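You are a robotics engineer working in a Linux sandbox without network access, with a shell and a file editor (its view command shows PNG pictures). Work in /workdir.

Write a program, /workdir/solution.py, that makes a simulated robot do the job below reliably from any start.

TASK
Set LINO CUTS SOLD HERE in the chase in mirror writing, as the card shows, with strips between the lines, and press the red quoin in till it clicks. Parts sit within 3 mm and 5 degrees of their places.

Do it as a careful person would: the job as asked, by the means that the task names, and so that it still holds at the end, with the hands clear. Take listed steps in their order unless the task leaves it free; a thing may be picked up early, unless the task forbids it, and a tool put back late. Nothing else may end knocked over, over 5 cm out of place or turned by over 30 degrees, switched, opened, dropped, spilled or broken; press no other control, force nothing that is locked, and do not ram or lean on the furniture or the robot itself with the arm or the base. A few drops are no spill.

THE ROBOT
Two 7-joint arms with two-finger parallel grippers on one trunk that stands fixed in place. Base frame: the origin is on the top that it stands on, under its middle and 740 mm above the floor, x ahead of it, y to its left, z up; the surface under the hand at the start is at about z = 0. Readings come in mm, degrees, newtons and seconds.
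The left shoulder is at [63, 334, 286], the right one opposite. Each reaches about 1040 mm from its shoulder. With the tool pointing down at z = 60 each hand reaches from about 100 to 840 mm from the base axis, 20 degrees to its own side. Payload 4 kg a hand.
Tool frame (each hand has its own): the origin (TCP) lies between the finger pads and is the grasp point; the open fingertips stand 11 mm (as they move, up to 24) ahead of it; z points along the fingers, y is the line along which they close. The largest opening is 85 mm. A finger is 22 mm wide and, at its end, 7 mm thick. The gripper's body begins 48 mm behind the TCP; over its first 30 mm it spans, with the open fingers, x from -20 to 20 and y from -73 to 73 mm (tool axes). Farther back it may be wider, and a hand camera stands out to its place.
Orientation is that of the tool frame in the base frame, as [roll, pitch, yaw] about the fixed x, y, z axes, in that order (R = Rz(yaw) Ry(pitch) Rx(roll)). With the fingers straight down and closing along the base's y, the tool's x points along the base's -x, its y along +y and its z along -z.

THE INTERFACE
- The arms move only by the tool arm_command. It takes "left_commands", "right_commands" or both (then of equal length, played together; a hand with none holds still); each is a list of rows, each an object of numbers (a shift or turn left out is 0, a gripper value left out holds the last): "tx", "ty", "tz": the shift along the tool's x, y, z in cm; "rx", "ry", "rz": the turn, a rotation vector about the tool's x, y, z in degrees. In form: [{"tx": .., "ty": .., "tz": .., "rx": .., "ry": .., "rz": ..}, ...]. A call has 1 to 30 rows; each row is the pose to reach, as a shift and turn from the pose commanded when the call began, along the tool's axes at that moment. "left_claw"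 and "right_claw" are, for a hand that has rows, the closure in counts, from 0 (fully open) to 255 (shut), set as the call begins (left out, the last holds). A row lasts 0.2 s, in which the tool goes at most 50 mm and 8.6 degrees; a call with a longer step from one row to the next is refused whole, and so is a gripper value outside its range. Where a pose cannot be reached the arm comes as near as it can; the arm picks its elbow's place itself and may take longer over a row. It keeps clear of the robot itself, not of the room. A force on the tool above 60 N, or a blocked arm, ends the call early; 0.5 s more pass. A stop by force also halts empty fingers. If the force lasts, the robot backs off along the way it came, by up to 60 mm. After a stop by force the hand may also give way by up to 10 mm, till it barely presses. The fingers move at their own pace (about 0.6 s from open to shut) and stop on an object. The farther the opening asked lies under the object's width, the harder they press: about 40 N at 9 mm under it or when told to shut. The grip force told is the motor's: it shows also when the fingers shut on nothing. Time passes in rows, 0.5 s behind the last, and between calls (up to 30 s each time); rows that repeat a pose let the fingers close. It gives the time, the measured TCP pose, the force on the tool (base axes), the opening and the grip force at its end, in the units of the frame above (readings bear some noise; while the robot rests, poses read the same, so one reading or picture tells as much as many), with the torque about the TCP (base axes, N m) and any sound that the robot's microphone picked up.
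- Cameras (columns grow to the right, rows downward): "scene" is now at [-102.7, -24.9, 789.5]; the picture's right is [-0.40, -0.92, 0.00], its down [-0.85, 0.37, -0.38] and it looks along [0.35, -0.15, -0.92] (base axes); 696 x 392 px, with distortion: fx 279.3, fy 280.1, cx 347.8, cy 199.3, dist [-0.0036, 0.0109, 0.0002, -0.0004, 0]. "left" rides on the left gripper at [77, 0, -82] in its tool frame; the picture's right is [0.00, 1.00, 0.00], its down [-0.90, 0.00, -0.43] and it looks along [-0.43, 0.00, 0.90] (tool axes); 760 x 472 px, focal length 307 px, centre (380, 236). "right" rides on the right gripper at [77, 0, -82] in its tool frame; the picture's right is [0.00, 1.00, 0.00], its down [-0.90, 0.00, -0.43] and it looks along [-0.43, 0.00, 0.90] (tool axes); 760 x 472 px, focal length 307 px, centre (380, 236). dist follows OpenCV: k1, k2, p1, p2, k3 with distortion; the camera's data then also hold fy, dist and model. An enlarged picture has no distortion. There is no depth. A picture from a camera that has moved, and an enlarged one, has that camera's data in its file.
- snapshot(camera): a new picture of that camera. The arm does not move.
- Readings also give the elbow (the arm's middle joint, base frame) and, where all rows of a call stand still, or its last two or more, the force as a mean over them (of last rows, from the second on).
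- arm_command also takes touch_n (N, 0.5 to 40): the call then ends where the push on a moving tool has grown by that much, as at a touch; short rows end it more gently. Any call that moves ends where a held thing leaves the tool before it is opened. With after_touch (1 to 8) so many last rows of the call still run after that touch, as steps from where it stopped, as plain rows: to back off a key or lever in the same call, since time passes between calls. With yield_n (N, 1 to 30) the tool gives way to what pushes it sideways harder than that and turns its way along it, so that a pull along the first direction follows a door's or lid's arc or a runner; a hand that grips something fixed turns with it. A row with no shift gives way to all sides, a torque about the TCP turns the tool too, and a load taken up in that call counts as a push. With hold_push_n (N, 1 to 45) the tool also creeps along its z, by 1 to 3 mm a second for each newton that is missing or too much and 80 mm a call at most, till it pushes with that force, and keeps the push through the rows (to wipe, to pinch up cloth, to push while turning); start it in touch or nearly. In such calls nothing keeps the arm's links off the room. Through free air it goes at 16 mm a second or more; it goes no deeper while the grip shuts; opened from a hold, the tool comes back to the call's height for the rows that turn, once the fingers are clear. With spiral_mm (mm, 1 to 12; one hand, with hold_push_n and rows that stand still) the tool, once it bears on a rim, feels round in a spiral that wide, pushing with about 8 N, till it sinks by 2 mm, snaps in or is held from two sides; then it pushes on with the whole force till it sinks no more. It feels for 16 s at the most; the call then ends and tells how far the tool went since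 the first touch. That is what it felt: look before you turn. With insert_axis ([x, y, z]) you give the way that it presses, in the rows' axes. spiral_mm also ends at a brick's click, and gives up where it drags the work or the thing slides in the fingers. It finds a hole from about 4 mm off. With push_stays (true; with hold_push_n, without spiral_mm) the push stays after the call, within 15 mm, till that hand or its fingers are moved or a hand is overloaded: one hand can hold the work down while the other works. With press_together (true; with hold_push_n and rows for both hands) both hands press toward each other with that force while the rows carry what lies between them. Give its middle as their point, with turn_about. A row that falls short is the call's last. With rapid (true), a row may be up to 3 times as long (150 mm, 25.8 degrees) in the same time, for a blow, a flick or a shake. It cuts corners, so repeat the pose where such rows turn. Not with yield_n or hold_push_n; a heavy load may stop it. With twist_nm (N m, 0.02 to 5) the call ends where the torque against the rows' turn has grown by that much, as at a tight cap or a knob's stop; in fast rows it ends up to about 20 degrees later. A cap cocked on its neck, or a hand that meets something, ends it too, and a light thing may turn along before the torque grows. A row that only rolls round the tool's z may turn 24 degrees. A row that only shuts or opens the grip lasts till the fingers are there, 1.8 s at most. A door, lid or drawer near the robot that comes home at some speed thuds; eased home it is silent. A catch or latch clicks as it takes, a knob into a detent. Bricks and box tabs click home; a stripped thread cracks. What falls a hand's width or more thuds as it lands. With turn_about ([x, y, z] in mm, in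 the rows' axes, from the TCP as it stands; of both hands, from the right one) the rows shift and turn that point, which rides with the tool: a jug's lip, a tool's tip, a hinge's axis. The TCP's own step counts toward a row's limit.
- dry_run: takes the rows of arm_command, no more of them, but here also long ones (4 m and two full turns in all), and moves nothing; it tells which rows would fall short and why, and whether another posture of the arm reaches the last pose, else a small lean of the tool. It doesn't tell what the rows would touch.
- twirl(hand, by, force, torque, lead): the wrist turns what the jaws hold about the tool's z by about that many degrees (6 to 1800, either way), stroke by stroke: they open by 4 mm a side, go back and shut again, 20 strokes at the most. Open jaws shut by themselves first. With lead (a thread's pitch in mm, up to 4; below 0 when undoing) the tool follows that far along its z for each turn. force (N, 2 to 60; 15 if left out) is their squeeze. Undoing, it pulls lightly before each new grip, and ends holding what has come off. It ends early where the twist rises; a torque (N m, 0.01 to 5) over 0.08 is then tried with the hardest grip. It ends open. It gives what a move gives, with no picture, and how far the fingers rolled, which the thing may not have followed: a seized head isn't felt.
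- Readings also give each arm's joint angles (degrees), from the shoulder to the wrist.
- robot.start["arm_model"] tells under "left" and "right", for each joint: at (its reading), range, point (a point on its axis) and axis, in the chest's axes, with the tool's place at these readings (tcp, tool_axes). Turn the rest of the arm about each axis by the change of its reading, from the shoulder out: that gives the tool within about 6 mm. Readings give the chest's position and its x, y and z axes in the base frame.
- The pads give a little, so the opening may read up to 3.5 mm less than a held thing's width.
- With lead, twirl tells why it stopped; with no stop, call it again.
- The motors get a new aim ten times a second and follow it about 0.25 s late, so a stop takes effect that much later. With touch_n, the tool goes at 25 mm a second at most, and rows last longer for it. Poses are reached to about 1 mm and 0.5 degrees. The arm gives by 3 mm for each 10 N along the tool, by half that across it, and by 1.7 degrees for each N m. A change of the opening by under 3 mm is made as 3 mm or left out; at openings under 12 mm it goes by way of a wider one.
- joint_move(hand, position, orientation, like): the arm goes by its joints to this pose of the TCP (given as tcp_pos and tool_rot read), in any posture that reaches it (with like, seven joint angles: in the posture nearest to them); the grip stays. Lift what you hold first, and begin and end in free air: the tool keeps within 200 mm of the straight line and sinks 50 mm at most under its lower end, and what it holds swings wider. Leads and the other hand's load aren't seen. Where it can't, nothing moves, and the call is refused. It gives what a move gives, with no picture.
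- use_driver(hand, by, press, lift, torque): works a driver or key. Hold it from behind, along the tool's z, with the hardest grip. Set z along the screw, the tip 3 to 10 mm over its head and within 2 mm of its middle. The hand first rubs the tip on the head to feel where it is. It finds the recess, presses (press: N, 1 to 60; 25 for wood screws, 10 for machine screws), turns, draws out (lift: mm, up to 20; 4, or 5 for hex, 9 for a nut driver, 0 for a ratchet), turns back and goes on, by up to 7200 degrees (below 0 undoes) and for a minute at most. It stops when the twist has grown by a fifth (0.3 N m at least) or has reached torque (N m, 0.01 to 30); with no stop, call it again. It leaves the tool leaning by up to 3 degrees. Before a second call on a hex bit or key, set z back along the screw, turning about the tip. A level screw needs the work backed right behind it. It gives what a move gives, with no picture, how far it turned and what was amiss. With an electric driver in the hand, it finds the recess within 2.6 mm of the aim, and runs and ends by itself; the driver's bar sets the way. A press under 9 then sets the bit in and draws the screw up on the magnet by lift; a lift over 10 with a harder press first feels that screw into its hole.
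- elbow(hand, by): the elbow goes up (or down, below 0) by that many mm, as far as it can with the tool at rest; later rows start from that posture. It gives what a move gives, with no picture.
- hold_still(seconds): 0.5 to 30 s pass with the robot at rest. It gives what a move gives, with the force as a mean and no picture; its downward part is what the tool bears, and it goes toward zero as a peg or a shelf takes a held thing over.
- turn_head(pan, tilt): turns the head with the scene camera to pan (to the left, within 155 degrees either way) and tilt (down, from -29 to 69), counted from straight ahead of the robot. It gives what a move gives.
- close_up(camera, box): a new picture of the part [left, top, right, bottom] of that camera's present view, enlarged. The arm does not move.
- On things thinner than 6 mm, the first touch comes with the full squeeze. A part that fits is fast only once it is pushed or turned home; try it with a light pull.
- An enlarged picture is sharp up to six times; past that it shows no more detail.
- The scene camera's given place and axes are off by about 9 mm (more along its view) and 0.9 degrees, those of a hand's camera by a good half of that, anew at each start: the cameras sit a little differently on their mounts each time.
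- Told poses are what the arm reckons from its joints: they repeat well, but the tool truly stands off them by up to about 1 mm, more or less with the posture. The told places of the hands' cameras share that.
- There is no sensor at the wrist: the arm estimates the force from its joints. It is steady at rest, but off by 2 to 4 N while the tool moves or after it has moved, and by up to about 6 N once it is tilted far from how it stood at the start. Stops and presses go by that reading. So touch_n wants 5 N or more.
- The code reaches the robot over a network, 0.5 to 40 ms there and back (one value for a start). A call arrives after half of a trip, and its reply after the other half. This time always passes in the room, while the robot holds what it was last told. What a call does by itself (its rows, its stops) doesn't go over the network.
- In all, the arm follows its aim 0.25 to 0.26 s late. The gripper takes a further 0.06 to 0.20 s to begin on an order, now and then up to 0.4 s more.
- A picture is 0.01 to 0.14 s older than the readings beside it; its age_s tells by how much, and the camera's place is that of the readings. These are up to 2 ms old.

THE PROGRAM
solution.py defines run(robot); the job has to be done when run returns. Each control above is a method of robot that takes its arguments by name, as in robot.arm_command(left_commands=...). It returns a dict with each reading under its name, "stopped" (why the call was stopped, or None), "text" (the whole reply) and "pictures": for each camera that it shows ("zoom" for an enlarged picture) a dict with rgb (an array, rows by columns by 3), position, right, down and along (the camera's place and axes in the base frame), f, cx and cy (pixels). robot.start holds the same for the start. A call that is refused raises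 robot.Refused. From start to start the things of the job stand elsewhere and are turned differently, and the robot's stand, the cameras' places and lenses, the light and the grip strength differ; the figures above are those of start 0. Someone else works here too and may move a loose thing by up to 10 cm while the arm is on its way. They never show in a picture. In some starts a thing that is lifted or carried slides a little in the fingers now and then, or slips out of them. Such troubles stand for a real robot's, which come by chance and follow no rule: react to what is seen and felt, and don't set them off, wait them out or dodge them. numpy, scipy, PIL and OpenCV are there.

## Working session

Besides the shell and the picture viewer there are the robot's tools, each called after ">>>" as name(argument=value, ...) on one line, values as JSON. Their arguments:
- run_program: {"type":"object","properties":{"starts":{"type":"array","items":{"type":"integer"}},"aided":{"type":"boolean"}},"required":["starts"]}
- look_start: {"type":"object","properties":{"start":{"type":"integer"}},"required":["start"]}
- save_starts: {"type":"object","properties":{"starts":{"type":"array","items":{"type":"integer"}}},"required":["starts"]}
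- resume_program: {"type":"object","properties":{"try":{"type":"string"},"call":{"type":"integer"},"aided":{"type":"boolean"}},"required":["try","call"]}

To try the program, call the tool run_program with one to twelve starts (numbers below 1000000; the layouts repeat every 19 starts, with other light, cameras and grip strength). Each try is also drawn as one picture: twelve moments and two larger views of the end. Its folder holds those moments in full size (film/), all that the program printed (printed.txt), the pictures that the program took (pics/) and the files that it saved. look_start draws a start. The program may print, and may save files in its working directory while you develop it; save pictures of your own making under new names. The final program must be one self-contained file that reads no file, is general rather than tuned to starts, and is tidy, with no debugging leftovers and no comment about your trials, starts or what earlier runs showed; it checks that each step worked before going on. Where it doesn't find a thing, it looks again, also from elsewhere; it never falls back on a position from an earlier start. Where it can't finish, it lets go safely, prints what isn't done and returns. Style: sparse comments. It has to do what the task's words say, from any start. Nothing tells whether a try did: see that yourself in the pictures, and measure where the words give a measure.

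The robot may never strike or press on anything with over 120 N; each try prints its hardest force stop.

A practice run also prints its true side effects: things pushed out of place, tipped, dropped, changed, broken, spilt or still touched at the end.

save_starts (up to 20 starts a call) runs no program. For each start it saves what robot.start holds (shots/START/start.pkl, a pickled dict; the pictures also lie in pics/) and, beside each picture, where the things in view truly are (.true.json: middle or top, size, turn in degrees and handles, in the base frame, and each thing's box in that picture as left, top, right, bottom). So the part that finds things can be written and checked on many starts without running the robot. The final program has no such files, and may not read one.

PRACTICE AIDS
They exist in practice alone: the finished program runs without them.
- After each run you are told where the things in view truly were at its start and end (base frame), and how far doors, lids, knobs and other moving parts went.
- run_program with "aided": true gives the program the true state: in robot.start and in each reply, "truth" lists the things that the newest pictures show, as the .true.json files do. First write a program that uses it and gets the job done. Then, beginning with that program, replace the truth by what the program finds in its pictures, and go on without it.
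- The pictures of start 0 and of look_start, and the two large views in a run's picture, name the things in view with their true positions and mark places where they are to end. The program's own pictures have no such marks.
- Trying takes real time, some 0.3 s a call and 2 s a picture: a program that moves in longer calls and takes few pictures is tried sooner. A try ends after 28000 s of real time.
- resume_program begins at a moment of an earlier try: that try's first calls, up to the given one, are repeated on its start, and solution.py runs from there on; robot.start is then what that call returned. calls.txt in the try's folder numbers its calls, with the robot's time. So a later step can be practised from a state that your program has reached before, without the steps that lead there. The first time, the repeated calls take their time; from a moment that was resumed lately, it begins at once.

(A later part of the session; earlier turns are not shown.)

View /workdir/pics/a.png

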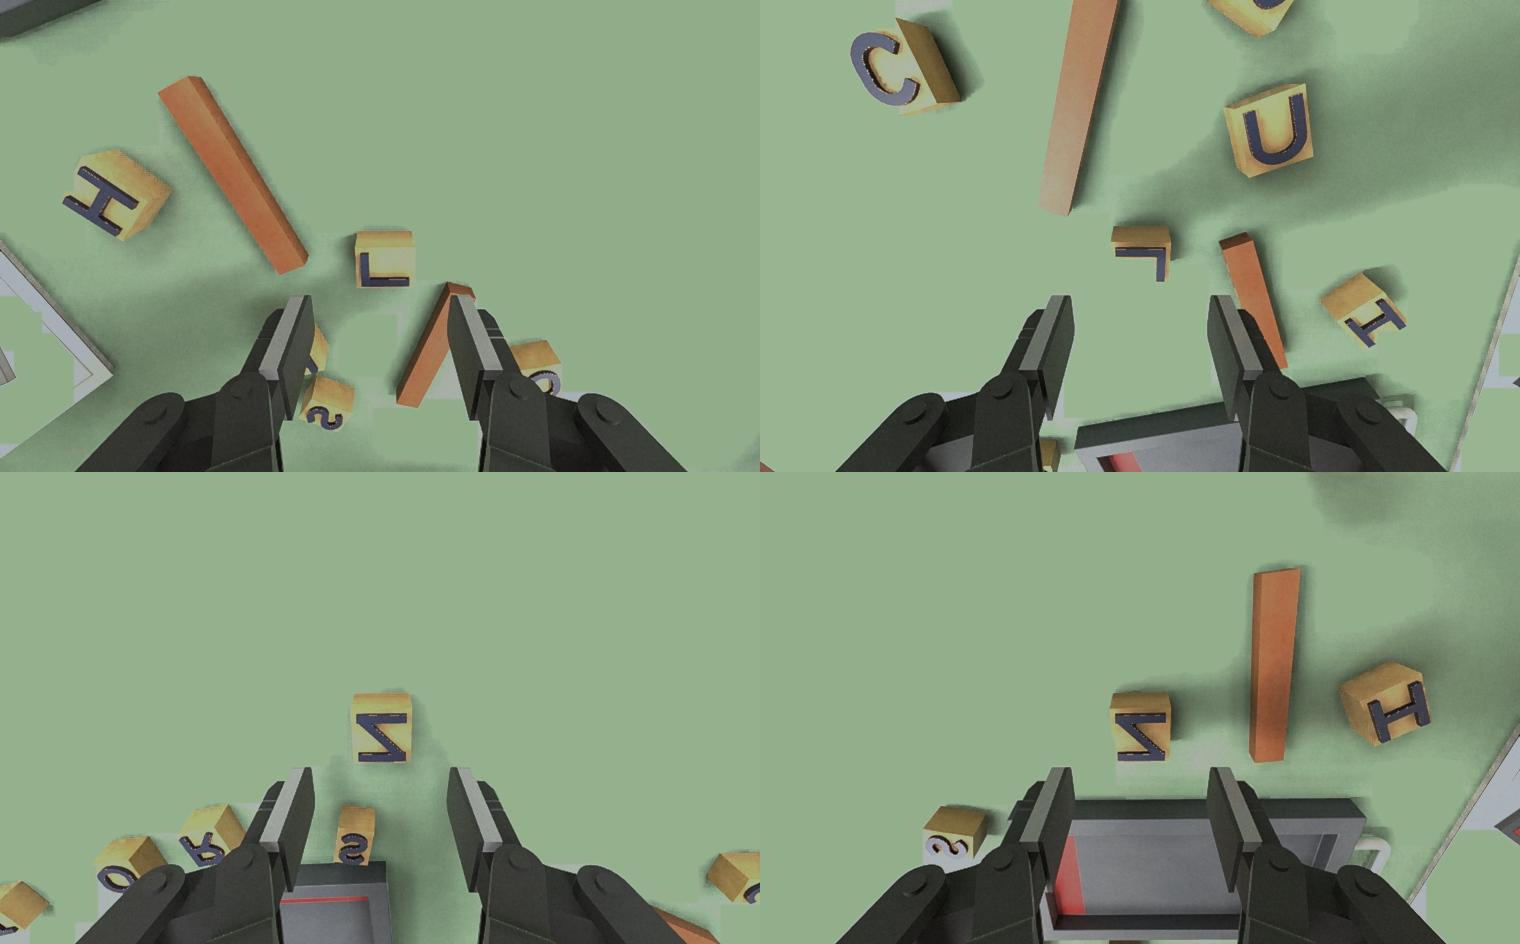

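```bash
cd /workdir && wc -l dev/src/*.py && ls runs | tail -15 && cat dev/src/a_model.py
```

```text
  304 dev/src/a_model.py
  484 dev/src/b_vision.py
  147 dev/src/c_room.py
  291 dev/src/d_arm.py
  135 dev/src/e_plan.py
  587 dev/src/f_job.py
 1948 total
029_start118
029_start123
029_start126
030_start129
030_start132
030_start136
030_start138
030_start141
030_start142
030_start143
030_start145
030_start148
030_start150
030_start151
030_start155
"""Sets LINO CUTS SOLD HERE in the chase, strips between the lines, and presses the quoin in.

Lengths are in mm and angles in degrees; poses are 4x4 matrices. A part's frame lies in the
middle of its underside, with y toward the top of its letter. The chase's y points to its handle.
"""
import re
from collections import Counter
from contextlib import suppress
from functools import lru_cache
from itertools import groupby, product

import cv2
import numpy as np
from scipy.ndimage import gaussian_filter1d, maximum_filter
from scipy.optimize import least_squares
from scipy.spatial.transform import Rotation

LINES = ("LINO", "CUTS", "SOLD", "HERE")
WIDTH = dict(C=25, D=26, E=23, H=28, I=16, L=24, N=32, O=28, R=26, S=22, T=25, U=28)
BODY, FACE, STROKE = 20.0, 23.0, 4.4
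SIZE = {letter: (width, 30, BODY) for letter, width in WIDTH.items()}
SIZE.update(strip=(100, 16, 12), quoin=(100, 22, 12))
KNOB, CHAMFER = (44, 12, 30), 2.0
SYMMETRIC = ("H", "I", "N", "O", "S", "strip", "quoin")
OUTER, INNER, RIM, BED = (64.4, 109.6), (50.7, 96.0), 18.0, 6.0
MARK, HANDLE = -74.2, (38.0, 142.0)
BOARDS, LEAN, PROP = dict(card=(200, 328), sheet=(416, 298)), 30.0, 86.0
SHELF_DEPTH, SHELF_HEIGHT = 150.0, 750.0
DOWN = np.diag([-1.0, 1.0, -1.0, 1.0])


class Trouble(Exception):
    """A step did not work, but may when it is tried again."""


class Blocked(Trouble):
    """An arm does not get to where it is sent."""


class Lost(Exception):
    """The job cannot go on."""


# ---------------------------------------------------------------- geometry

def frame(x=0.0, y=0.0, z=0.0, yaw=0.0, pitch=0.0, roll=0.0):
    pose = np.eye(4)
    pose[:3, :3] = Rotation.from_euler("xyz", [roll, pitch, yaw], degrees=True).as_matrix()
    pose[:3, 3] = x, y, z
    return pose


def twist(vector):
    pose = frame(*vector[:3])
    pose[:3, :3] = Rotation.from_rotvec(vector[3:], degrees=True).as_matrix()
    return pose


def untwist(pose):
    return np.r_[pose[:3, 3], Rotation.from_matrix(pose[:3, :3]).as_rotvec(degrees=True)]


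def relative(base, pose):
    return np.linalg.inv(base) @ pose


def apply(pose, points):
    return np.asarray(points, float) @ pose[:3, :3].T + pose[:3, 3]


def yaw_of(pose):
    return np.degrees(np.arctan2(pose[1, 0], pose[0, 0]))


def apart(a, b):
    return np.linalg.norm(a[:2, 3] - b[:2, 3])


def wrap(angle):
    return (angle + 180) % 360 - 180


def unit(vectors):
    return vectors / np.maximum(np.linalg.norm(vectors, axis=-1, keepdims=True), 1e-9)


def ramp(value, low, high):
    return np.clip((value - low) / (high - low), 0, 1)


def box(pose, low, high, margin):
    return np.linalg.inv(pose), low, high, margin


def box_distance(points, low, high):
    outside = np.maximum(np.asarray(low) - points, points - np.asarray(high))
    return np.linalg.norm(np.maximum(outside, 0), axis=-1) + np.minimum(outside.max(-1), 0)


def corners(size):
    return np.array(list(product((-0.5, 0.5), (-0.5, 0.5), (0, 1)))) * size


def slant(pose):
    """How far the pose's z axis is from upright."""
    return np.degrees(np.arccos(np.clip(pose[2, 2], -1, 1)))


def fingertip(gap):
    """How far the fingertips stand ahead of the TCP at this opening."""
    return np.sqrt(57.15 ** 2 - (gap / 2 - 4.9) ** 2) - 32.4


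# ---------------------------------------------------------------- shapes of the parts

def arc(x, y, rx, ry, start, end):
    angles = np.radians(np.linspace(start, end, 13))
    return list(zip(x + rx * np.cos(angles), y + ry * np.sin(angles)))


def strokes(letter):
    """Middle lines of a letter as it is seen on its block, that is mirrored."""
    a, h, top = WIDTH[letter] / 2 - 4.7, 10.3, 12.5
    side = a + STROKE / 2
    stem, left = [(a, -top), (a, top)], [(-a, -top), (-a, top)]
    hook = [(-6.75, 6.7)] + arc(0, 5.15, a, 5.15, 135, -90)
    bow = [(-8.4, 5.6)] + arc(0, 2.5, a, a, 130, 0)
    return {
        "C": [bow + [(x, -y) for x, y in bow[::-1]]],
        "D": [stem, [(a, h)] + arc(0, 2, a, a, 90, 180) + arc(0, -2, a, a, 180, 270) + [(a, -h)]],
        "E": [stem, [(a, h), (-side, h)], [(a, 0), (-6.3, 0)], [(a, -h), (-side, -h)]],
        "H": [stem, left, [(-a, 0), (a, 0)]],
        "I": [[(0, -top), (0, top)]],
        "L": [stem, [(a, -h), (-side, -h)]],
        "N": [stem, left, [(-a, -10.5), (a, 10.5)]],
        "O": [arc(0, 1, a, a, 0, 180) + arc(0, -1, a, a, 180, 360) + [(a, 1)]],
        "R": [stem, [(a, h)] + arc(-2.3, 4.7, 5.6, 5.6, 90, 270) + [(a, -0.9)], [(0, -0.9), (-8.8, -11.3)]],
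        "S": [hook + [(-x, -y) for x, y in hook[-2::-1]]],
        "T": [[(-side, h), (side, h)], [(0, h), (0, -top)]],
        "U": [[(-a, top)] + arc(0, -1, a, a, 180, 360) + [(a, top)]],
    }[letter]


@lru_cache(None)
def glyph(letter):
    """The letter as a picture of 0.1 mm a pixel; rows run along y and the middle is at 200."""
    picture = np.zeros((401, 401), np.uint8)
    y, x = (np.mgrid[:401, :401] - 200) / 10
    for line in strokes(letter):
        line = np.array(line)
        for start, end in zip(line, line[1:]):
            u, v = unit(end - start)
            along = (x - start[0]) * u + (y - start[1]) * v
            across = (x - start[0]) * v - (y - start[1]) * u
            picture[(along >= 0) & (along <= np.linalg.norm(end - start)) & (abs(across) <= STROKE / 2)] = 1
        for joint in line[1:-1]:
            picture[np.hypot(x - joint[0], y - joint[1]) <= STROKE / 2] = 1
    return picture.astype(np.float32)


def colour_of(kind):
    return "wood" if kind in WIDTH else kind


def kinds_of(colour):
    return tuple(kind for kind in SIZE if colour_of(kind) == colour)


def height_of(kind):
    return FACE if kind in WIDTH else KNOB[2] if kind == "quoin" else SIZE[kind][2]


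def stance(kind, pitch=0, roll=0):
    """The pose of a part that is turned so and lies on the origin."""
    turn = frame(pitch=pitch, roll=roll)
    points = apply(turn, corners((*SIZE[kind][:2], height_of(kind))))
    return frame(*-points.mean(0)[:2], -points[:, 2].min()) @ turn


def stances(kind):
    """All the ways in which a part can lie."""
    turns = [(0, 0), (0, 90)] + [(90, 0), (0, 180)] * (kind in WIDTH) + [(0, -90), (-90, 0)] * (kind not in SYMMETRIC)
    return [stance(kind, *turn) for turn in turns]


class Part:
    def __init__(self, kind, pose, sure=True):
        self.kind, self.pose, self.sure = kind, pose, sure

    def middle(self):
        return apply(self.pose, (0, 0, SIZE[self.kind][2] / 2))

    def turns_needed(self):
        return round(slant(self.pose) / 90)

    def stands_on_table(self):
        return not self.turns_needed() and self.pose[2, 3] < 1

    def solids(self):
        return [SIZE[self.kind], KNOB] if self.kind == "quoin" else [(*SIZE[self.kind][:2], height_of(self.kind))]

    def boxes(self, margin):
        return [box(self.pose, *corners(size)[[0, -1]], margin) for size in self.solids()]

    def outline(self):
        return apply(self.pose, corners(SIZE[self.kind]))

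    def distance(self, point):
        return min(box_distance(apply(inverse, point), low, high) for inverse, low, high, _ in self.boxes(0))


def sample(picture, pixels):
    maps = np.asarray(pixels, np.float32).reshape(-1, pixels.shape[-2], 2)
    values = cv2.remap(picture, maps, None, cv2.INTER_LINEAR, borderMode=cv2.BORDER_REPLICATE)
    return values.reshape(pixels.shape[:-1] + picture.shape[2:])


# Mixes of red, green and blue that rise across an edge, going outward.
INTO_WOOD, OFF_WOOD, OFF_RED = (1, -0.2, -0.8), (-1, 0.8, 0.2), (-1, 1.2, 0)
INTO_GREEN, LIGHTER, DARKER = (-0.5, 1, -0.5), (0.33, 0.33, 0.33), (-0.33, -0.33, -0.33)


def edge(points, normals, near, far, mix):
    """Rows of x, y, the normal, the edge's height on a side facing the camera or away, and the mix."""
    return np.c_[points, normals, np.tile([near, far, *mix], (len(points), 1))]


def rectangle(half_x, half_y, step):
    points, normals = [], []
    for sign in (-1, 1):
        for x in np.linspace(1.5 - half_x, half_x - 1.5, max(8, int(2 * half_x / step))):
            points.append((x, sign * half_y)), normals.append((0, sign))
        for y in np.linspace(1.5 - half_y, half_y - 1.5, max(8, int(2 * half_y / step))):
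            points.append((sign * half_x, y)), normals.append((sign, 0))
    return np.array(points), np.array(normals, float)


@lru_cache(None)
def letter_edges(letter):
    soft = cv2.GaussianBlur(glyph(letter), (0, 0), 3)
    contours = cv2.findContours((soft > 0.5).astype(np.uint8), cv2.RETR_LIST, cv2.CHAIN_APPROX_NONE)[0]
    pixels = np.vstack([contour[::8, 0] for contour in contours])
    column, row = pixels.T
    slope = np.stack([part[row, column] for part in np.gradient(soft)[::-1]], axis=1)
    steep = np.linalg.norm(slope, axis=1)
    points = (pixels - unit(slope) * ((soft[row, column] - 0.5) / steep)[:, None] - 200) / 10
    return edge(points, -unit(slope), BODY, FACE, INTO_WOOD)[steep > 0.93 * np.median(steep)]


@lru_cache(None)
def part_edges(kind):
    x, y, z = SIZE[kind]
    if kind in WIDTH:
        return np.vstack([letter_edges(kind), edge(*rectangle(x / 2, y / 2, 1.5), 0, z, OFF_WOOD)])
    points, normals = rectangle(x / 2, y / 2, 1.5)
    keep, ends = (abs(points[:, 0]) > 30) | (kind == "strip"), normals[:, 0] != 0
    return np.vstack([edge(points[keep], normals[keep], CHAMFER * (kind == "quoin"), z, OFF_RED),
                      edge(points[ends], normals[ends], z, np.nan, DARKER)])


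def chase_edges(filled_to=INNER[1]):
    """The top edges of the rim; its foot is lost in shadow."""
    points, normals = rectangle(*OUTER, 2.5)
    free = (normals[:, 1] < 1) | (abs(points[:, 0]) > 40)
    points, normals = points[free], normals[free]
    outer = [edge(points, normals, RIM, np.nan, DARKER), edge(points, normals, np.nan, RIM, INTO_GREEN)]
    points, normals = rectangle(*INNER, 2.5)
    free = (points[:, 1] < filled_to - 25) | (filled_to >= INNER[1])
    return np.vstack(outer + [edge(points[free], normals[free], np.nan, RIM, LIGHTER)])


def on_board(across, up):
    """The points of a grid on a leaning board, in the frame of the middle of its foot."""
    across, up = np.reshape(np.meshgrid(across, up), (2, -1))
    return np.c_[across, up * np.sin(np.radians(LEAN)), 3 + up * np.cos(np.radians(LEAN))]


def board_corners(name, pose):
    width, height = BOARDS[name]
    return apply(pose, on_board((-width / 2, width / 2), (0, height)))


def board_boxes(boards, margin):
    """The boards with what they lean on: a narrow prop for the card, a full stand for the sheet."""
    boxes = []
    for name, pose in boards.items():
        width, height = BOARDS[name]
        for half, depth in ((width / 2, 130),) if name == "sheet" else ((width / 2, 12), (PROP / 2, 130)):
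            boxes.append(box(pose @ frame(roll=-LEAN), (-half, -1.5, 0), (half, depth, height + 5), margin))
    return boxes


def board_marks(name):
    """What a board should show: a colour, 1 for its presence or -1 for its absence, and where."""
    half, sides = BOARDS[name][0] / 2, np.array([[-1], [1]])
    across, up, bar = np.linspace(9 - half, half - 9, 12), np.linspace(10, 170, 6), np.linspace(-58, 58, 6)
    marks = [("paper", 1, on_board(across, (3, 8))), ("table", 1, on_board(across, (-4, -10)) * (1, 2, 0)),
             ("paper", 1, on_board(sides * (half - 3, half - 8), up)),
             ("paper", -1, on_board(sides * (half + 3, half + 9), up / 2))]
    if name == "sheet":
        pictures = [on_board(x + bar[::2] / 6, y + bar[1::2] / 3) for x, y in ((-153, 218), (-26, 50), (126, 46))]
        return marks + [("paper", 1, on_board((-95, 48, 172), up[:3]))] + [("paper", -1, points) for points in pictures]
    return marks + [("quoin", 1, on_board(bar, (37, 53))), ("strip", 1, on_board(bar, (108, 165, 223))),
                    ("paper", -1, on_board(sides * 72, up + 10))]
```

```bash
cd /workdir && cat dev/src/b_vision.py
```

```text
# ---------------------------------------------------------------- vision

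# How far a fitted pose may shift and turn.
LEVEL, ASKEW, GRIPPED = (15, 15, 0, 0, 0, 30), (15, 15, 12, 20, 20, 30), (5, 1.5, 0, 0, 0, 5)
UNCALIBRATED = (50, 50, 10, 1, 1, 30)
GREEN = np.float32([135, 160, 128])


def white_balance(rgb):
    """Gains that bring the green table to a standard colour; None if too little of it shows."""
    pixels = cv2.blur(rgb, (3, 3))[::3, ::3].reshape(-1, 3).astype(np.float32)
    red, green, blue = np.log(pixels.T + 4)
    greenness = (green - (red + blue) / 2) * (abs(red - blue) < 0.5) * (green > 3.6)
    most = np.percentile(greenness, 92)
    if most < 0.1:
        return None
    return GREEN / np.median(pixels[greenness > most - 0.07], axis=0)


def balanced(picture, gains):
    """The picture in standard colours; where the table is so bright that it burns to white, it is made green again."""
    rgb = picture["rgb"].astype(np.float32) * gains
    if gains[1] > 0.8:
        return rgb
    _, green, blue = cv2.split(cv2.blur(rgb, (3, 3)))
    patch = np.ones((int(picture["f"] / 16) * 2 + 1,) * 2, np.uint8)
    burnt = cv2.morphologyEx(np.float32((green > 238 * gains[1]) & (blue > 135)), cv2.MORPH_OPEN, patch)
    return rgb + cv2.GaussianBlur(burnt, (0, 0), 0.8)[..., None] * (GREEN * 250 * gains[1] / GREEN[1] - rgb)


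def colours(rgb):
    """Soft masks of the colours that matter."""
    red, green, blue = np.moveaxis(rgb + 4, -1, 0)
    a, b = np.log(red / green), np.log(blue / green)
    table = np.minimum(ramp(-a, 0.05, 0.11), ramp(-b, 0.06, 0.14))
    warm, hue = ramp(a - b, 0.22, 0.4) * (1 - table), (green - blue) / np.maximum(red - blue, 1)
    grey, yellow, crimson = 1 - table - warm, ramp(hue, 0.42, 0.5), ramp(-hue, -0.24, -0.16)
    return dict(table=table, wood=warm * yellow, strip=warm * (1 - yellow - crimson), quoin=warm * crimson,
                grey=grey, dark=grey * ramp(-green, -175, -145), paper=grey * ramp(green, 105, 145),
                glare=grey * ramp(green, 130, 160) * ramp(a - b, 0.07, 0.14), bright=(red - 0.6 * blue) / 160)


class View:
    """A picture with its camera, corrected by `fix` in the camera's own axes."""

    def __init__(self, picture, fix, gains, room):
        self.rgb, self.room = balanced(picture, gains), room
        self.told = frame(*picture["position"])
        self.told[:3, :3] = np.column_stack([picture[axis] for axis in ("right", "down", "along")])
        self.pose = self.told @ twist(fix)
        self.focal = np.array([picture["f"], picture.get("fy", picture["f"])])
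        self.centre = np.array([picture["cx"], picture["cy"]]) - 0.5
        self.radial = picture.get("dist", (0, 0))[:2]
        self.clear = np.zeros(self.rgb.shape[:2], np.float32)
        self.clear[2:-2, 2:-2] = 1

    def project(self, points, pose=None):
        pose = self.pose if pose is None else pose
        local = (points - pose[:3, 3]) @ pose[:3, :3]
        flat = local[..., :2] / np.maximum(local[..., 2:], 1)
        squared = np.minimum((flat ** 2).sum(-1, keepdims=True), 3)
        flat = flat * (1 + self.radial[0] * squared + self.radial[1] * squared ** 2)
        return np.clip(flat * self.focal + self.centre, -9000, 9000)

    def hide_fingers(self, tool, gap):
        tip = fingertip(gap)
        profile = [(11, 0, tip), (11, 8, tip), (9, 16, tip - 12), (12, 0, tip - 38), (9, 22, tip - 36)]
        links = [(18, 12 - gap / 2, -55), (14, 38 - gap / 12, -55), (16, 0, tip - 40), (14, 26, tip - 36)]
        for side, shape in product((-1, 1), (profile, links)):
            points = apply(tool, [(s * x, side * (gap / 2 + y), z) for x, y, z in shape for s in (-1, 1)])
            cv2.fillConvexPoly(self.clear, cv2.convexHull(self.project(points).astype(np.int32)), 0)

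    def shows(self, points):
        return sample(self.clear, self.project(np.atleast_2d(points))) > 0.99

    def unscreened(self, points):
        """Whether the lines of sight through these points miss all that could hide a loose part or pass for one."""
        free, eye = np.ones(points.shape[:-1], bool), self.pose[:3, 3]
        for inverse, low, high, margin in self.room.screens():
            start, rays = apply(inverse, eye), (points - eye) @ inverse[:3, :3].T + 1e-9
            lengths = np.sort([(low - start - margin) / rays, (high - start + margin) / rays], axis=0)
            enter, leave = lengths[0].max(-1), lengths[1].min(-1)
            free &= (enter > leave) | (leave < 0) | (enter * (eye[2] - points[..., 2]) > eye[2])
        return free

    def share(self, colour, points):
        """How much of a colour these points show; none if most of them are hidden."""
        seen = self.shows(points)
        return colours(sample(self.rgb, self.project(points)))[colour][seen].mean() if seen.mean() > 0.3 else 0.0

    def at_height(self, point, height):
        """Where the line of sight through a point has this height."""
        ray = self.pose[:3, 3] - point
        return point + ray * (height - point[2]) / ray[2]

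    def grain(self, point):
        """Millimetres to a pixel at this point."""
        return max((point - self.pose[:3, 3]) @ self.pose[:3, 2], 1) / self.focal[0]

    def from_above(self, centre, cells, step, only_loose=False):
        """Colour masks of the level plane through `centre`; rows run along y, columns along x."""
        ticks = [np.arange(-n, n + 1) * step for n in np.broadcast_to(cells, 2)]
        x, y = np.meshgrid(*ticks)
        points = np.dstack([x, y, 0 * x]) + centre
        pixels = self.project(points)
        soft = cv2.GaussianBlur(self.rgb, (0, 0), float(np.clip(0.35 * step / self.grain(centre), 0.5, 4)))
        seen = sample(self.clear, pixels) * (not only_loose or self.unscreened(points))
        masks = {name: mask * seen for name, mask in colours(sample(soft, pixels)).items()}
        return dict(masks, seen=seen, points=points)

    def edge_points(self, edges, pose, reach):
        """Looks for the model's edges within `reach`: model points, their pixels, normals, share found."""
        normals = np.c_[edges[:, 2:4], np.zeros(len(edges))]
        eye = relative(pose, self.pose)[:2, 3]
        facing = ((eye - edges[:, :2]) * edges[:, 2:4]).sum(1) > 0
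        model = np.c_[edges[:, :2], np.where(facing, edges[:, 4], edges[:, 5])]
        usable = np.isfinite(model[:, 2])
        model, normals, mix = model[usable], normals[usable], edges[usable, 6:]
        pixels = self.project(apply(pose, model))
        tangent = unit(self.project(apply(pose, model + np.cross(normals, [0, 0, 1]))) - pixels)
        across = tangent[:, ::-1] * [1, -1]
        scale = ((self.project(apply(pose, model + normals)) - pixels) * across).sum(1)
        across, span = across * np.sign(scale)[:, None], np.maximum(abs(scale) * reach, 1.5)
        steps = np.arange(-2 * int(span.max(initial=0).clip(0, 60)) - 10, 0) / 2
        steps = np.r_[steps, 0, -steps[::-1]]
        line = pixels[:, None] + steps[:, None] * across[:, None]
        within = abs(steps) <= span[:, None]
        visible = ((sample(self.clear, line) > 0.99) | ~within).all(1)
        profile = sum(sample(self.rgb, line + k * tangent[:, None]) for k in (-1.5, -0.5, 0.5, 1.5)) / 4
        slope = gaussian_filter1d(np.einsum("nsc,nc->ns", profile, mix), 2.2, axis=1, order=1)
        best, rows = np.where(within, slope, -np.inf).argmax(1), np.arange(len(model))
        before, peak, after = (slope[rows, np.clip(best + k, 0, len(steps) - 1)] for k in (-1, 0, 1))
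        found = visible & (peak >= before) & (peak >= after) & (peak > 0.7)
        offset = steps[best] + 0.25 * (before - after) / np.minimum(before - 2 * peak + after, -1e-6)
        return model[found], (pixels + offset[:, None] * across)[found], across[found], visible

    def fit(self, edges, pose, reaches, freedom=LEVEL):
        """Moves the pose so that the edges lie on the picture's; gives it and the share that agree."""
        freedom, change = np.array(freedom, float), np.zeros(6)
        grain = self.grain(pose[:3, 3])
        noise = max(0.35, 0.08 / grain)
        for reach in reaches:
            model, pixels, across, visible = self.edge_points(edges, pose @ twist(change), reach)
            if len(model) < 15:
                return pose, 0.0

            def misfit(vector):
                return ((self.project(apply(pose @ twist(vector), model)) - pixels) * across).sum(1)

            for spread in np.maximum(np.array([1, 0.5, 0.25, 0.1]) * reach / grain, 2 * noise):
                errors = misfit(change)
                jacobian = np.column_stack([(misfit(change + 0.01 * axis) - errors) / 0.01 for axis in np.eye(6)])
                weights = 0.1 / noise ** 2 / (1 + (errors / spread) ** 2) ** 2
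                stiffness = 1 / np.maximum(freedom, 1e-5) ** 2
                normal = jacobian.T @ (weights[:, None] * jacobian) + np.diag(stiffness)
                change = change - np.linalg.solve(normal, jacobian.T @ (weights * errors) + stiffness * change)
        agree = (abs(misfit(change)) < max(0.9, 0.45 / grain)).sum()
        return pose @ twist(change), agree / max(visible.sum(), 0.4 * len(visible))


def fit_part(view, kind, pose, reaches, freedom):
    """Like View.fit; the top and the foot of a long part's end look alike, so both readings are tried."""
    edges = part_edges(kind)
    pose, share = view.fit(edges, pose, reaches, freedom)
    if kind in WIDTH:
        return pose, share
    fits = [view.fit(edges, pose @ frame(x=shift), (1.2, reaches[-1]), freedom) for shift in (0, -1.6, 1.6, -3.2, 3.2)]
    return max(fits, key=lambda fit: fit[1])


def stencil(kind, x, y):
    """What the colour masks should show over a thing: (mask's name, values, where they count)."""
    def within(half_x, half_y):
        return np.minimum(ramp(half_x - abs(x), -1, 1), ramp(half_y - abs(y), -1, 1))

    if kind == "chase":
        around, whole = within(OUTER[0] + 20, OUTER[1] + 20), within(*OUTER)
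        return [("table", 1 - whole, around), ("dark", whole, around - within(*INNER)),
                ("quoin", within(*INNER) * (y < MARK), whole)]
    half_x, half_y = SIZE[kind][0] / 2, SIZE[kind][1] / 2
    if kind in WIDTH:
        ink = sample(cv2.GaussianBlur(glyph(kind), (0, 0), 8), np.dstack([x, y]) * 10 + 200)
        return [("bright", 1 - ink, within(half_x - 0.5, half_y - 0.5)), ("grey", ink, np.hypot(x, y) < 20)]
    return [(kind, within(half_x + 2, half_y + 2), within(half_x + 14, half_y + 14))]


@lru_cache(None)
def templates(kinds, cells, step):
    x, y = np.meshgrid(*[np.arange(-cells, cells + 1) * step] * 2)
    labels = [(kind, yaw) for kind in kinds for yaw in range(0, 180 if kind in SYMMETRIC else 360, 5)]
    layers = {}
    for kind, yaw in labels:
        c, s = np.cos(np.radians(yaw)), np.sin(np.radians(yaw))
        for name, values, weight in stencil(kind, c * x + s * y, c * y - s * x):
            weight = weight.ravel() / weight.sum()
            values = values.ravel() - values.ravel() @ weight
            layers.setdefault(name, []).append((weight * values / np.sqrt(weight @ values ** 2), weight))
    return labels, {name: np.array(pairs, np.float32).transpose(1, 2, 0).copy() for name, pairs in layers.items()}


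def match(view, kinds, centre, half, slack, step):
    """The kind and pose that correlate best with the picture near `centre`, and how well."""
    cells, shifts = round(half / step), round(slack / step)
    labels, layers = templates(kinds, cells, step)
    masks, score = view.from_above(centre, cells + shifts, step), 0
    for name, (values, weight) in layers.items():
        windows = np.lib.stride_tricks.sliding_window_view(masks[name], (2 * cells + 1,) * 2)
        windows = windows.reshape((2 * shifts + 1) ** 2, -1).astype(np.float32)
        variance = windows ** 2 @ weight - (windows @ weight) ** 2
        score = score + windows @ values / np.sqrt(variance + 2e-3) / len(layers)
    place, best = np.unravel_index(score.argmax(), score.shape)
    row, column = divmod(place, 2 * shifts + 1)
    kind, yaw = labels[best]
    return kind, frame(centre[0] + (column - shifts) * step, centre[1] + (row - shifts) * step, 0, yaw), score.max()


def on_chase(chase, points, margin=0.0):
    """Whether these points are over the chase or its handle."""
    x, y, _ = np.moveaxis(apply(np.linalg.inv(chase), points), -1, 0)
    length = np.where((abs(x) < HANDLE[0] + margin) & (y > 0), HANDLE[1], OUTER[1])
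    return (abs(x) < OUTER[0] + margin) & (abs(y) < length + margin)


def spots(view, window, chase):
    """Places amid the table's green, or on the chase, that have the colour of a block, a strip or the quoin."""
    low, high = window
    masks = view.from_above(np.r_[(low + high) / 2, 12], np.ceil((high - low) / 6).astype(int), 3.0, only_loose=True)
    table = cv2.blur(masks["table"], (31, 31)) / np.maximum(cv2.blur(masks["seen"], (31, 31)), 0.2)
    table[on_chase(chase, masks["points"])] = 1
    found = []
    for name, least, spacing in (("wood", 0.2, 11), ("strip", 0.25, 21), ("quoin", 0.25, 21)):
        density = cv2.GaussianBlur(masks[name], (0, 0), 3)
        peaks = (density == maximum_filter(density, spacing)) & (density > least) & (table > 0.25)
        found += [(name, point) for point in masks["points"][peaks]]
    return found


def identify(view, kinds, point, floor=0):
    """The part of one of these kinds that stands face up at a spot, or None; on the chase it may be askew."""
    if kinds == ("quoin",):
        _, share, pose, kind = lyings([view], kinds, point, (floor,))[0]
        likely, reaches = share > 0.35 and slant(pose) < 45, (4, 2, 1.2)
    else:
        height, window = (7, (66, 48, 3.0)) if "strip" in kinds else (21.5, (21, 13.5, 1.5))
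        reaches = (7, 4, 2, 1.2) if "strip" in kinds else (2.5, 1.5, 1)
        kind, pose, score = match(view, kinds, np.r_[point[:2], floor + height], *window)
        likely, pose = score > (0.3 if floor else 0.55), frame(z=floor) @ pose
    if not likely:
        return None
    poses = [pose @ frame(yaw=yaw) for yaw in (range(0, 180, 30) if kind == "O" else [0])]
    fits = [fit_part(view, kind, pose, reaches, LEVEL) for pose in poses]
    fits += [fit_part(view, kind, pose, (4, *reaches), ASKEW) for pose in poses if floor]
    pose, share = max(fits, key=lambda fit: fit[1] + 0.1 * (abs(fit[0][2, 3] - floor) < 1e-3))
    x, y, z = SIZE[kind]
    whole = view.shows(apply(pose, [(i * x / 2, j * y / 3, z) for i, j in product((-1, 1), repeat=2)]))
    part = Part(kind, pose)
    if share < 0.55 or whole.sum() < 3 or any(other.distance(part.middle()) < 0 for other in view.room.set_parts()):
        return None
    return part


def silhouette(kind, pose, eye, centre, cells, step):
    """A part as it shows on the level plane through `centre`: its body as 1, its letter or knob as 2."""
    def pixels(points):
        rays = apply(pose, points) - eye
        flat = eye + rays * (centre[2] - eye[2]) / rays[:, 2:]
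        return np.round(16 * ((flat - centre)[:, :2] / step + cells)).astype(np.int32)

    picture = np.zeros((2 * cells + 1,) * 2, np.uint8)
    body = cv2.convexHull(pixels(corners(SIZE[kind])))
    cv2.fillConvexPoly(picture, body, 1, shift=4)
    if kind == "quoin":
        knob = np.maximum(corners(KNOB), (-np.inf, -np.inf, SIZE[kind][2]))
        cv2.fillConvexPoly(picture, cv2.convexHull(pixels(knob)), 2, shift=4)
    if kind in WIDTH:
        lines = [pixels(np.c_[line, [(BODY + FACE) / 2] * len(line)]) for line in strokes(kind)]
        cv2.polylines(picture, lines, False, 2, round(3 / step), shift=4)
    if apply(np.linalg.inv(pose), eye)[2] < SIZE[kind][2]:
        cv2.fillConvexPoly(picture, body, 1, shift=4)
    return picture


def cover(views, kind, poses, slack, step):
    """Of these poses, shifted by up to `slack`, the one that explains most colour: that area, its share, the pose."""
    centre = Part(kind, poses[0]).middle()
    cells, shifts = round((36 if kind in WIDTH else 70) / step), round(slack / step)
    scores, areas = np.zeros((len(poses), 2 * shifts + 1, 2 * shifts + 1)), np.full(len(poses), 1e-6)
    for view in views:
        masks, eye = view.from_above(centre, cells + shifts, step, only_loose=True), view.pose[:3, 3]
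        glare = masks["glare"] * (kind in WIDTH)
        evidence = np.float32(2 * np.array([masks[colour_of(kind)] + glare, masks["grey"] - glare]) - masks["seen"])
        cell = (step * eye[2] / (eye[2] - centre[2])) ** 2
        for index, pose in enumerate(poses):
            picture = silhouette(kind, pose, eye, centre, cells, step)
            areas[index] += cell * np.count_nonzero(picture)
            for value, layer in enumerate(evidence, 1):
                scores[index] += cell * cv2.matchTemplate(layer, np.float32(picture == value), cv2.TM_CCORR)
    index, row, column = np.unravel_index(scores.argmax(), scores.shape)
    shift = frame((column - shifts) * step, (row - shifts) * step)
    return scores.max(), scores.max() / areas[index], shift @ poses[index]


def cover_near(views, part, slack, changes=None):
    """Like cover, over small changes of a part's pose about its middle: turns on the spot, unless others are given."""
    pivot = frame(*part.middle())
    changes = changes or [frame(yaw=yaw) for yaw in range(-12, 13, 2)]
    return cover(views, part.kind, [pivot @ change @ relative(pivot, part.pose) for change in changes], slack, 1.0)


def lyings(views, kinds, point, floors):
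    """Like cover, for each of these kinds in every stance and on every floor, best first; the kind is told last."""
    results = []
    for kind, floor in product(kinds, floors):
        place = views[0].at_height(point, floor + 12)
        for lying in stances(kind):
            poses = [frame(*place[:2], floor, yaw) @ lying for yaw in range(0, 360, 10)]
            rough = cover(views, kind, poses, 18 if kind in WIDTH else 48, 2.0)[2]
            results.append((*cover_near(views, Part(kind, rough), 4), kind))
    return sorted(results, key=lambda result: -result[0])


def locate(views, kinds, point):
    """The part that views from several sides show at a point, however it lies or leans; or None."""
    floors = views[0].room.floors(point)
    results = lyings(views, kinds, point, floors)[:4]
    for _, _, pose, kind in results[:4 if len(floors) > 1 else 1]:
        for size in (14, 14, 7, 7, 3, 3):
            changes = [twist(size * np.array([0, 0, z / 4, *turn])) for z, *turn in product((0, -1, 1), repeat=4)]
            area, share, pose = cover_near(views, Part(kind, pose), 4, changes)
        results.append((area / 1.05, share, pose, kind))
    _, share, pose, kind = max(results, key=lambda result: result[0])
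    return Part(kind, pose) if share > 0.4 else None


def find_again(view, part):
    """Brings a part's pose up to date; whether the view shows it near where it was."""
    if not view.room.lies_level(part):
        # One view tells less than the survey did, so it only counts where the part has clearly moved.
        _, share, pose = cover_near([view], part, 14)
        part.pose = pose if share > 0.6 and apart(pose, part.pose) > 5 else part.pose
        return share > 0.25
    if part.stands_on_table():
        seen = identify(view, kinds_of(colour_of(part.kind)), part.middle())
    else:
        seen = identify(view, (part.kind,), part.middle(), BED)
    if seen is None:
        pose, share = view.fit(part_edges(part.kind), part.pose, (2.5, 1.5, 1))
        seen = Part(part.kind, pose) if share > 0.7 else None
    if seen is None or seen.kind != part.kind:
        return False
    turned = part.kind in SYMMETRIC and relative(part.pose, seen.pose)[0, 0] < 0
    part.pose = seen.pose @ frame(yaw=180 * turned)
    return True


def sits_at(view, kind, place):
    """Whether the view shows such a part seated at this place in the chase."""
    def band(colour, half, y, z):
        return view.share(colour, apply(place, [(x, y, z) for x in np.linspace(-half, half, 41)])) > 0.6

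    if kind == "strip":
        return band("strip", 40, 0, 12) and any(band("grey", 40, -10.5, z) for z in (0, 12))
    if kind == "quoin":
        # Its place is marked in red, so it is known by its bright knob.
        return all(band("paper", 18, y, KNOB[2]) for y in (-2.5, 2.5))
    fits = [view.fit(letter_edges(kind), place @ frame(y=-back), (3, 2, 1.2), (5, 5, 0, 0, 0, 3)) for back in (0, 4)]
    pose, share = max(fits, key=lambda fit: fit[1])
    x, y, _, _, _, yaw = abs(untwist(relative(place, pose)))
    return share > 0.5 and x < 2.6 and y < 2.4 and yaw < (8 if kind in "COS" else 4.5)


def find_chase(view, near=None, filled_to=INNER[1]):
    """The chase's pose, sought near a place or else at every red spot; None if it does not show."""
    if near is None:
        masks = view.from_above(np.array([450.0, 0, 6]), (130, 170), 5.0)
        density = cv2.GaussianBlur(masks["quoin"], (0, 0), 3) * cv2.blur(masks["dark"], (15, 15))
        places = masks["points"][(density == maximum_filter(density, 25)) & (density > 0.04)]
    else:
        places = [near[:3, 3]]
    matches = [match(view, ("chase",), np.r_[place[:2], 12], 150, 126, 6.0) for place in places]
    _, pose, score = max(matches, key=lambda found: found[2], default=(None, None, 0))
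    if score < 0.5:
        return None
    pose, share = view.fit(chase_edges(filled_to), pose, (9, 9, 5, 3, 1.5), UNCALIBRATED)
    return frame(*view.at_height(pose[:3, 3], 0), yaw_of(pose)) if share > 0.45 else None


def find_board(view, name):
    """The pose of a leaning board, sought where paper meets table, and how well it fits."""
    above = view.from_above(np.array([500.0, 0, 3]), (160, 200), 5.0)
    foot = (cv2.blur(above["paper"], (9, 9)) > 0.1) & (cv2.blur(above["table"], (9, 9)) > 0.15)
    if name == "card":
        foot &= cv2.blur(above["quoin"], (41, 41)) > 0.02
    places = above["points"][::2, ::2][foot[::2, ::2]] * [1, 1, 0]
    masks, counts = colours(cv2.GaussianBlur(view.rgb, (0, 0), 0.6)), view.clear.copy()
    if name == "sheet" and "card" in view.room.boards:
        card = view.project(board_corners("card", view.room.boards["card"]))
        cv2.fillConvexPoly(counts, cv2.convexHull(card.astype(np.int32)), 0)

    def scores(origins, yaws, blur):
        total, marks = 0, board_marks(name)
        for colour, sign, points in marks:
            layer = np.float32(sign * (2 * masks[colour] - 1) * counts)
            layer = cv2.GaussianBlur(layer, (0, 0), blur * view.focal[0] / 280)
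            pixels = (view.project(origins[:, None] + apply(frame(yaw=yaw), points)) for yaw in yaws)
            total = total + np.array([sample(layer, some).mean(1) for some in pixels]) / len(marks)
        return total

    def refined(origin, yaw):
        for blur, step in ((0.7, 3), (0.3, 1)):
            origins = origin + step * np.array(list(product(range(-6, 7), range(-6, 7), [0])))
            yaws = yaw + step * np.arange(-2, 2.1, 0.5)
            fine = scores(origins, yaws, blur)
            row, column = np.unravel_index(fine.argmax(), fine.shape)
            origin, yaw = origins[column], yaws[row]
        return frame(*origin, yaw), fine.max()

    found = [(None, 0)]
    if len(places):
        coarse = scores(places, np.arange(0, 360, 4), 1.5)
        for _ in range(6):
            row, column = np.unravel_index(coarse.argmax(), coarse.shape)
            found.append(refined(places[column], 4 * row))
            coarse[:, np.linalg.norm(places - places[column], axis=1) < 50] = -1
    return max(found, key=lambda result: result[1])


def table_map(view):
    """Where the table's bare top shows, and the points of that map."""
    masks = view.from_above(np.array([400.0, 0, 0]), (200, 240), 5.0)
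    bare = cv2.morphologyEx((masks["table"] > 0.4).astype(np.uint8), cv2.MORPH_OPEN, np.ones((5, 5), np.uint8))
    count, labels, stats, _ = cv2.connectedComponentsWithStats(bare)
    large = [label for label in range(1, count) if stats[label, cv2.CC_STAT_AREA] > 800]
    return np.isin(labels, large).astype(np.uint8), masks["points"]


def table_outline(view):
    bare, points = table_map(view)
    return cv2.approxPolyDP(cv2.convexHull(points[bare > 0][:, :2].astype(np.float32)), 7, True)[:, 0]


def find_wall(view, boards):
    """The wall stands at the table's edge behind the boards; its frame's y points into it."""
    outline = table_outline(view)
    sides = np.roll(outline, -1, axis=0) - outline
    beyond = outline + sides / 2 + 25 * unit(sides)[:, ::-1] * [1, -1]
    lengths = np.linalg.norm(sides, axis=1) * view.shows(np.c_[beyond, np.zeros(len(beyond))])
    yaws = yaw_of(next(iter(boards.values()))) + np.arange(-35, 35, 0.5)
    off = wrap(4 * (np.degrees(np.arctan2(sides[:, 1], sides[:, 0])) - yaws[:, None])) / 4
    turn = frame(yaw=yaws[(np.exp(-(off / 2.5) ** 2) @ lengths).argmax()])
    tops = [board_corners(name, pose)[:, :2] for name, pose in boards.items()]
    return turn @ frame(y=(np.vstack([outline] + tops) @ turn[:2, 1]).max())


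def calibrate(views, seen, known=None):
    """The camera's correction, the chase's pose and the misfit, from views and the chase as each shows it."""
    edges, chase = chase_edges(), seen[0] if known is None else known
    unknown, spread = np.zeros(9), np.r_[[4] * 3, [0.7] * 3, [50 if known is None else 1e-3] * 3]

    def chase_at(values):
        return chase @ frame(values[6], values[7], 0, values[8])

    poses = [view.fit(edges, pose, (9, 9, 5, 3, 1.5), UNCALIBRATED)[0] for view, pose in zip(views, seen)]
    for reach in (2, 2, 1.2):
        found = [view.edge_points(edges, pose, reach)[:3] for view, pose in zip(views, poses)]

        def misfit(values):
            errors = []
            for view, (model, pixels, across) in zip(views, found):
                expected = view.project(apply(chase_at(values), model), view.told @ twist(values[:6]))
                errors.append(((expected - pixels) * across).sum(1) * view.grain(chase[:3, 3]))
            return np.concatenate(errors)

        def cost(values):
            errors = misfit(values)
            return np.r_[errors / np.sqrt(1 + abs(errors) / 0.3), values / spread]

        unknown = least_squares(cost, unknown, x_scale=spread).x
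        for view in views:
            view.pose = view.told @ twist(unknown[:6])
        poses = [view.fit(edges, chase_at(unknown), (3, 1.5))[0] for view in views]
    return unknown[:6], chase_at(unknown), np.percentile(abs(misfit(unknown)), 75)
```

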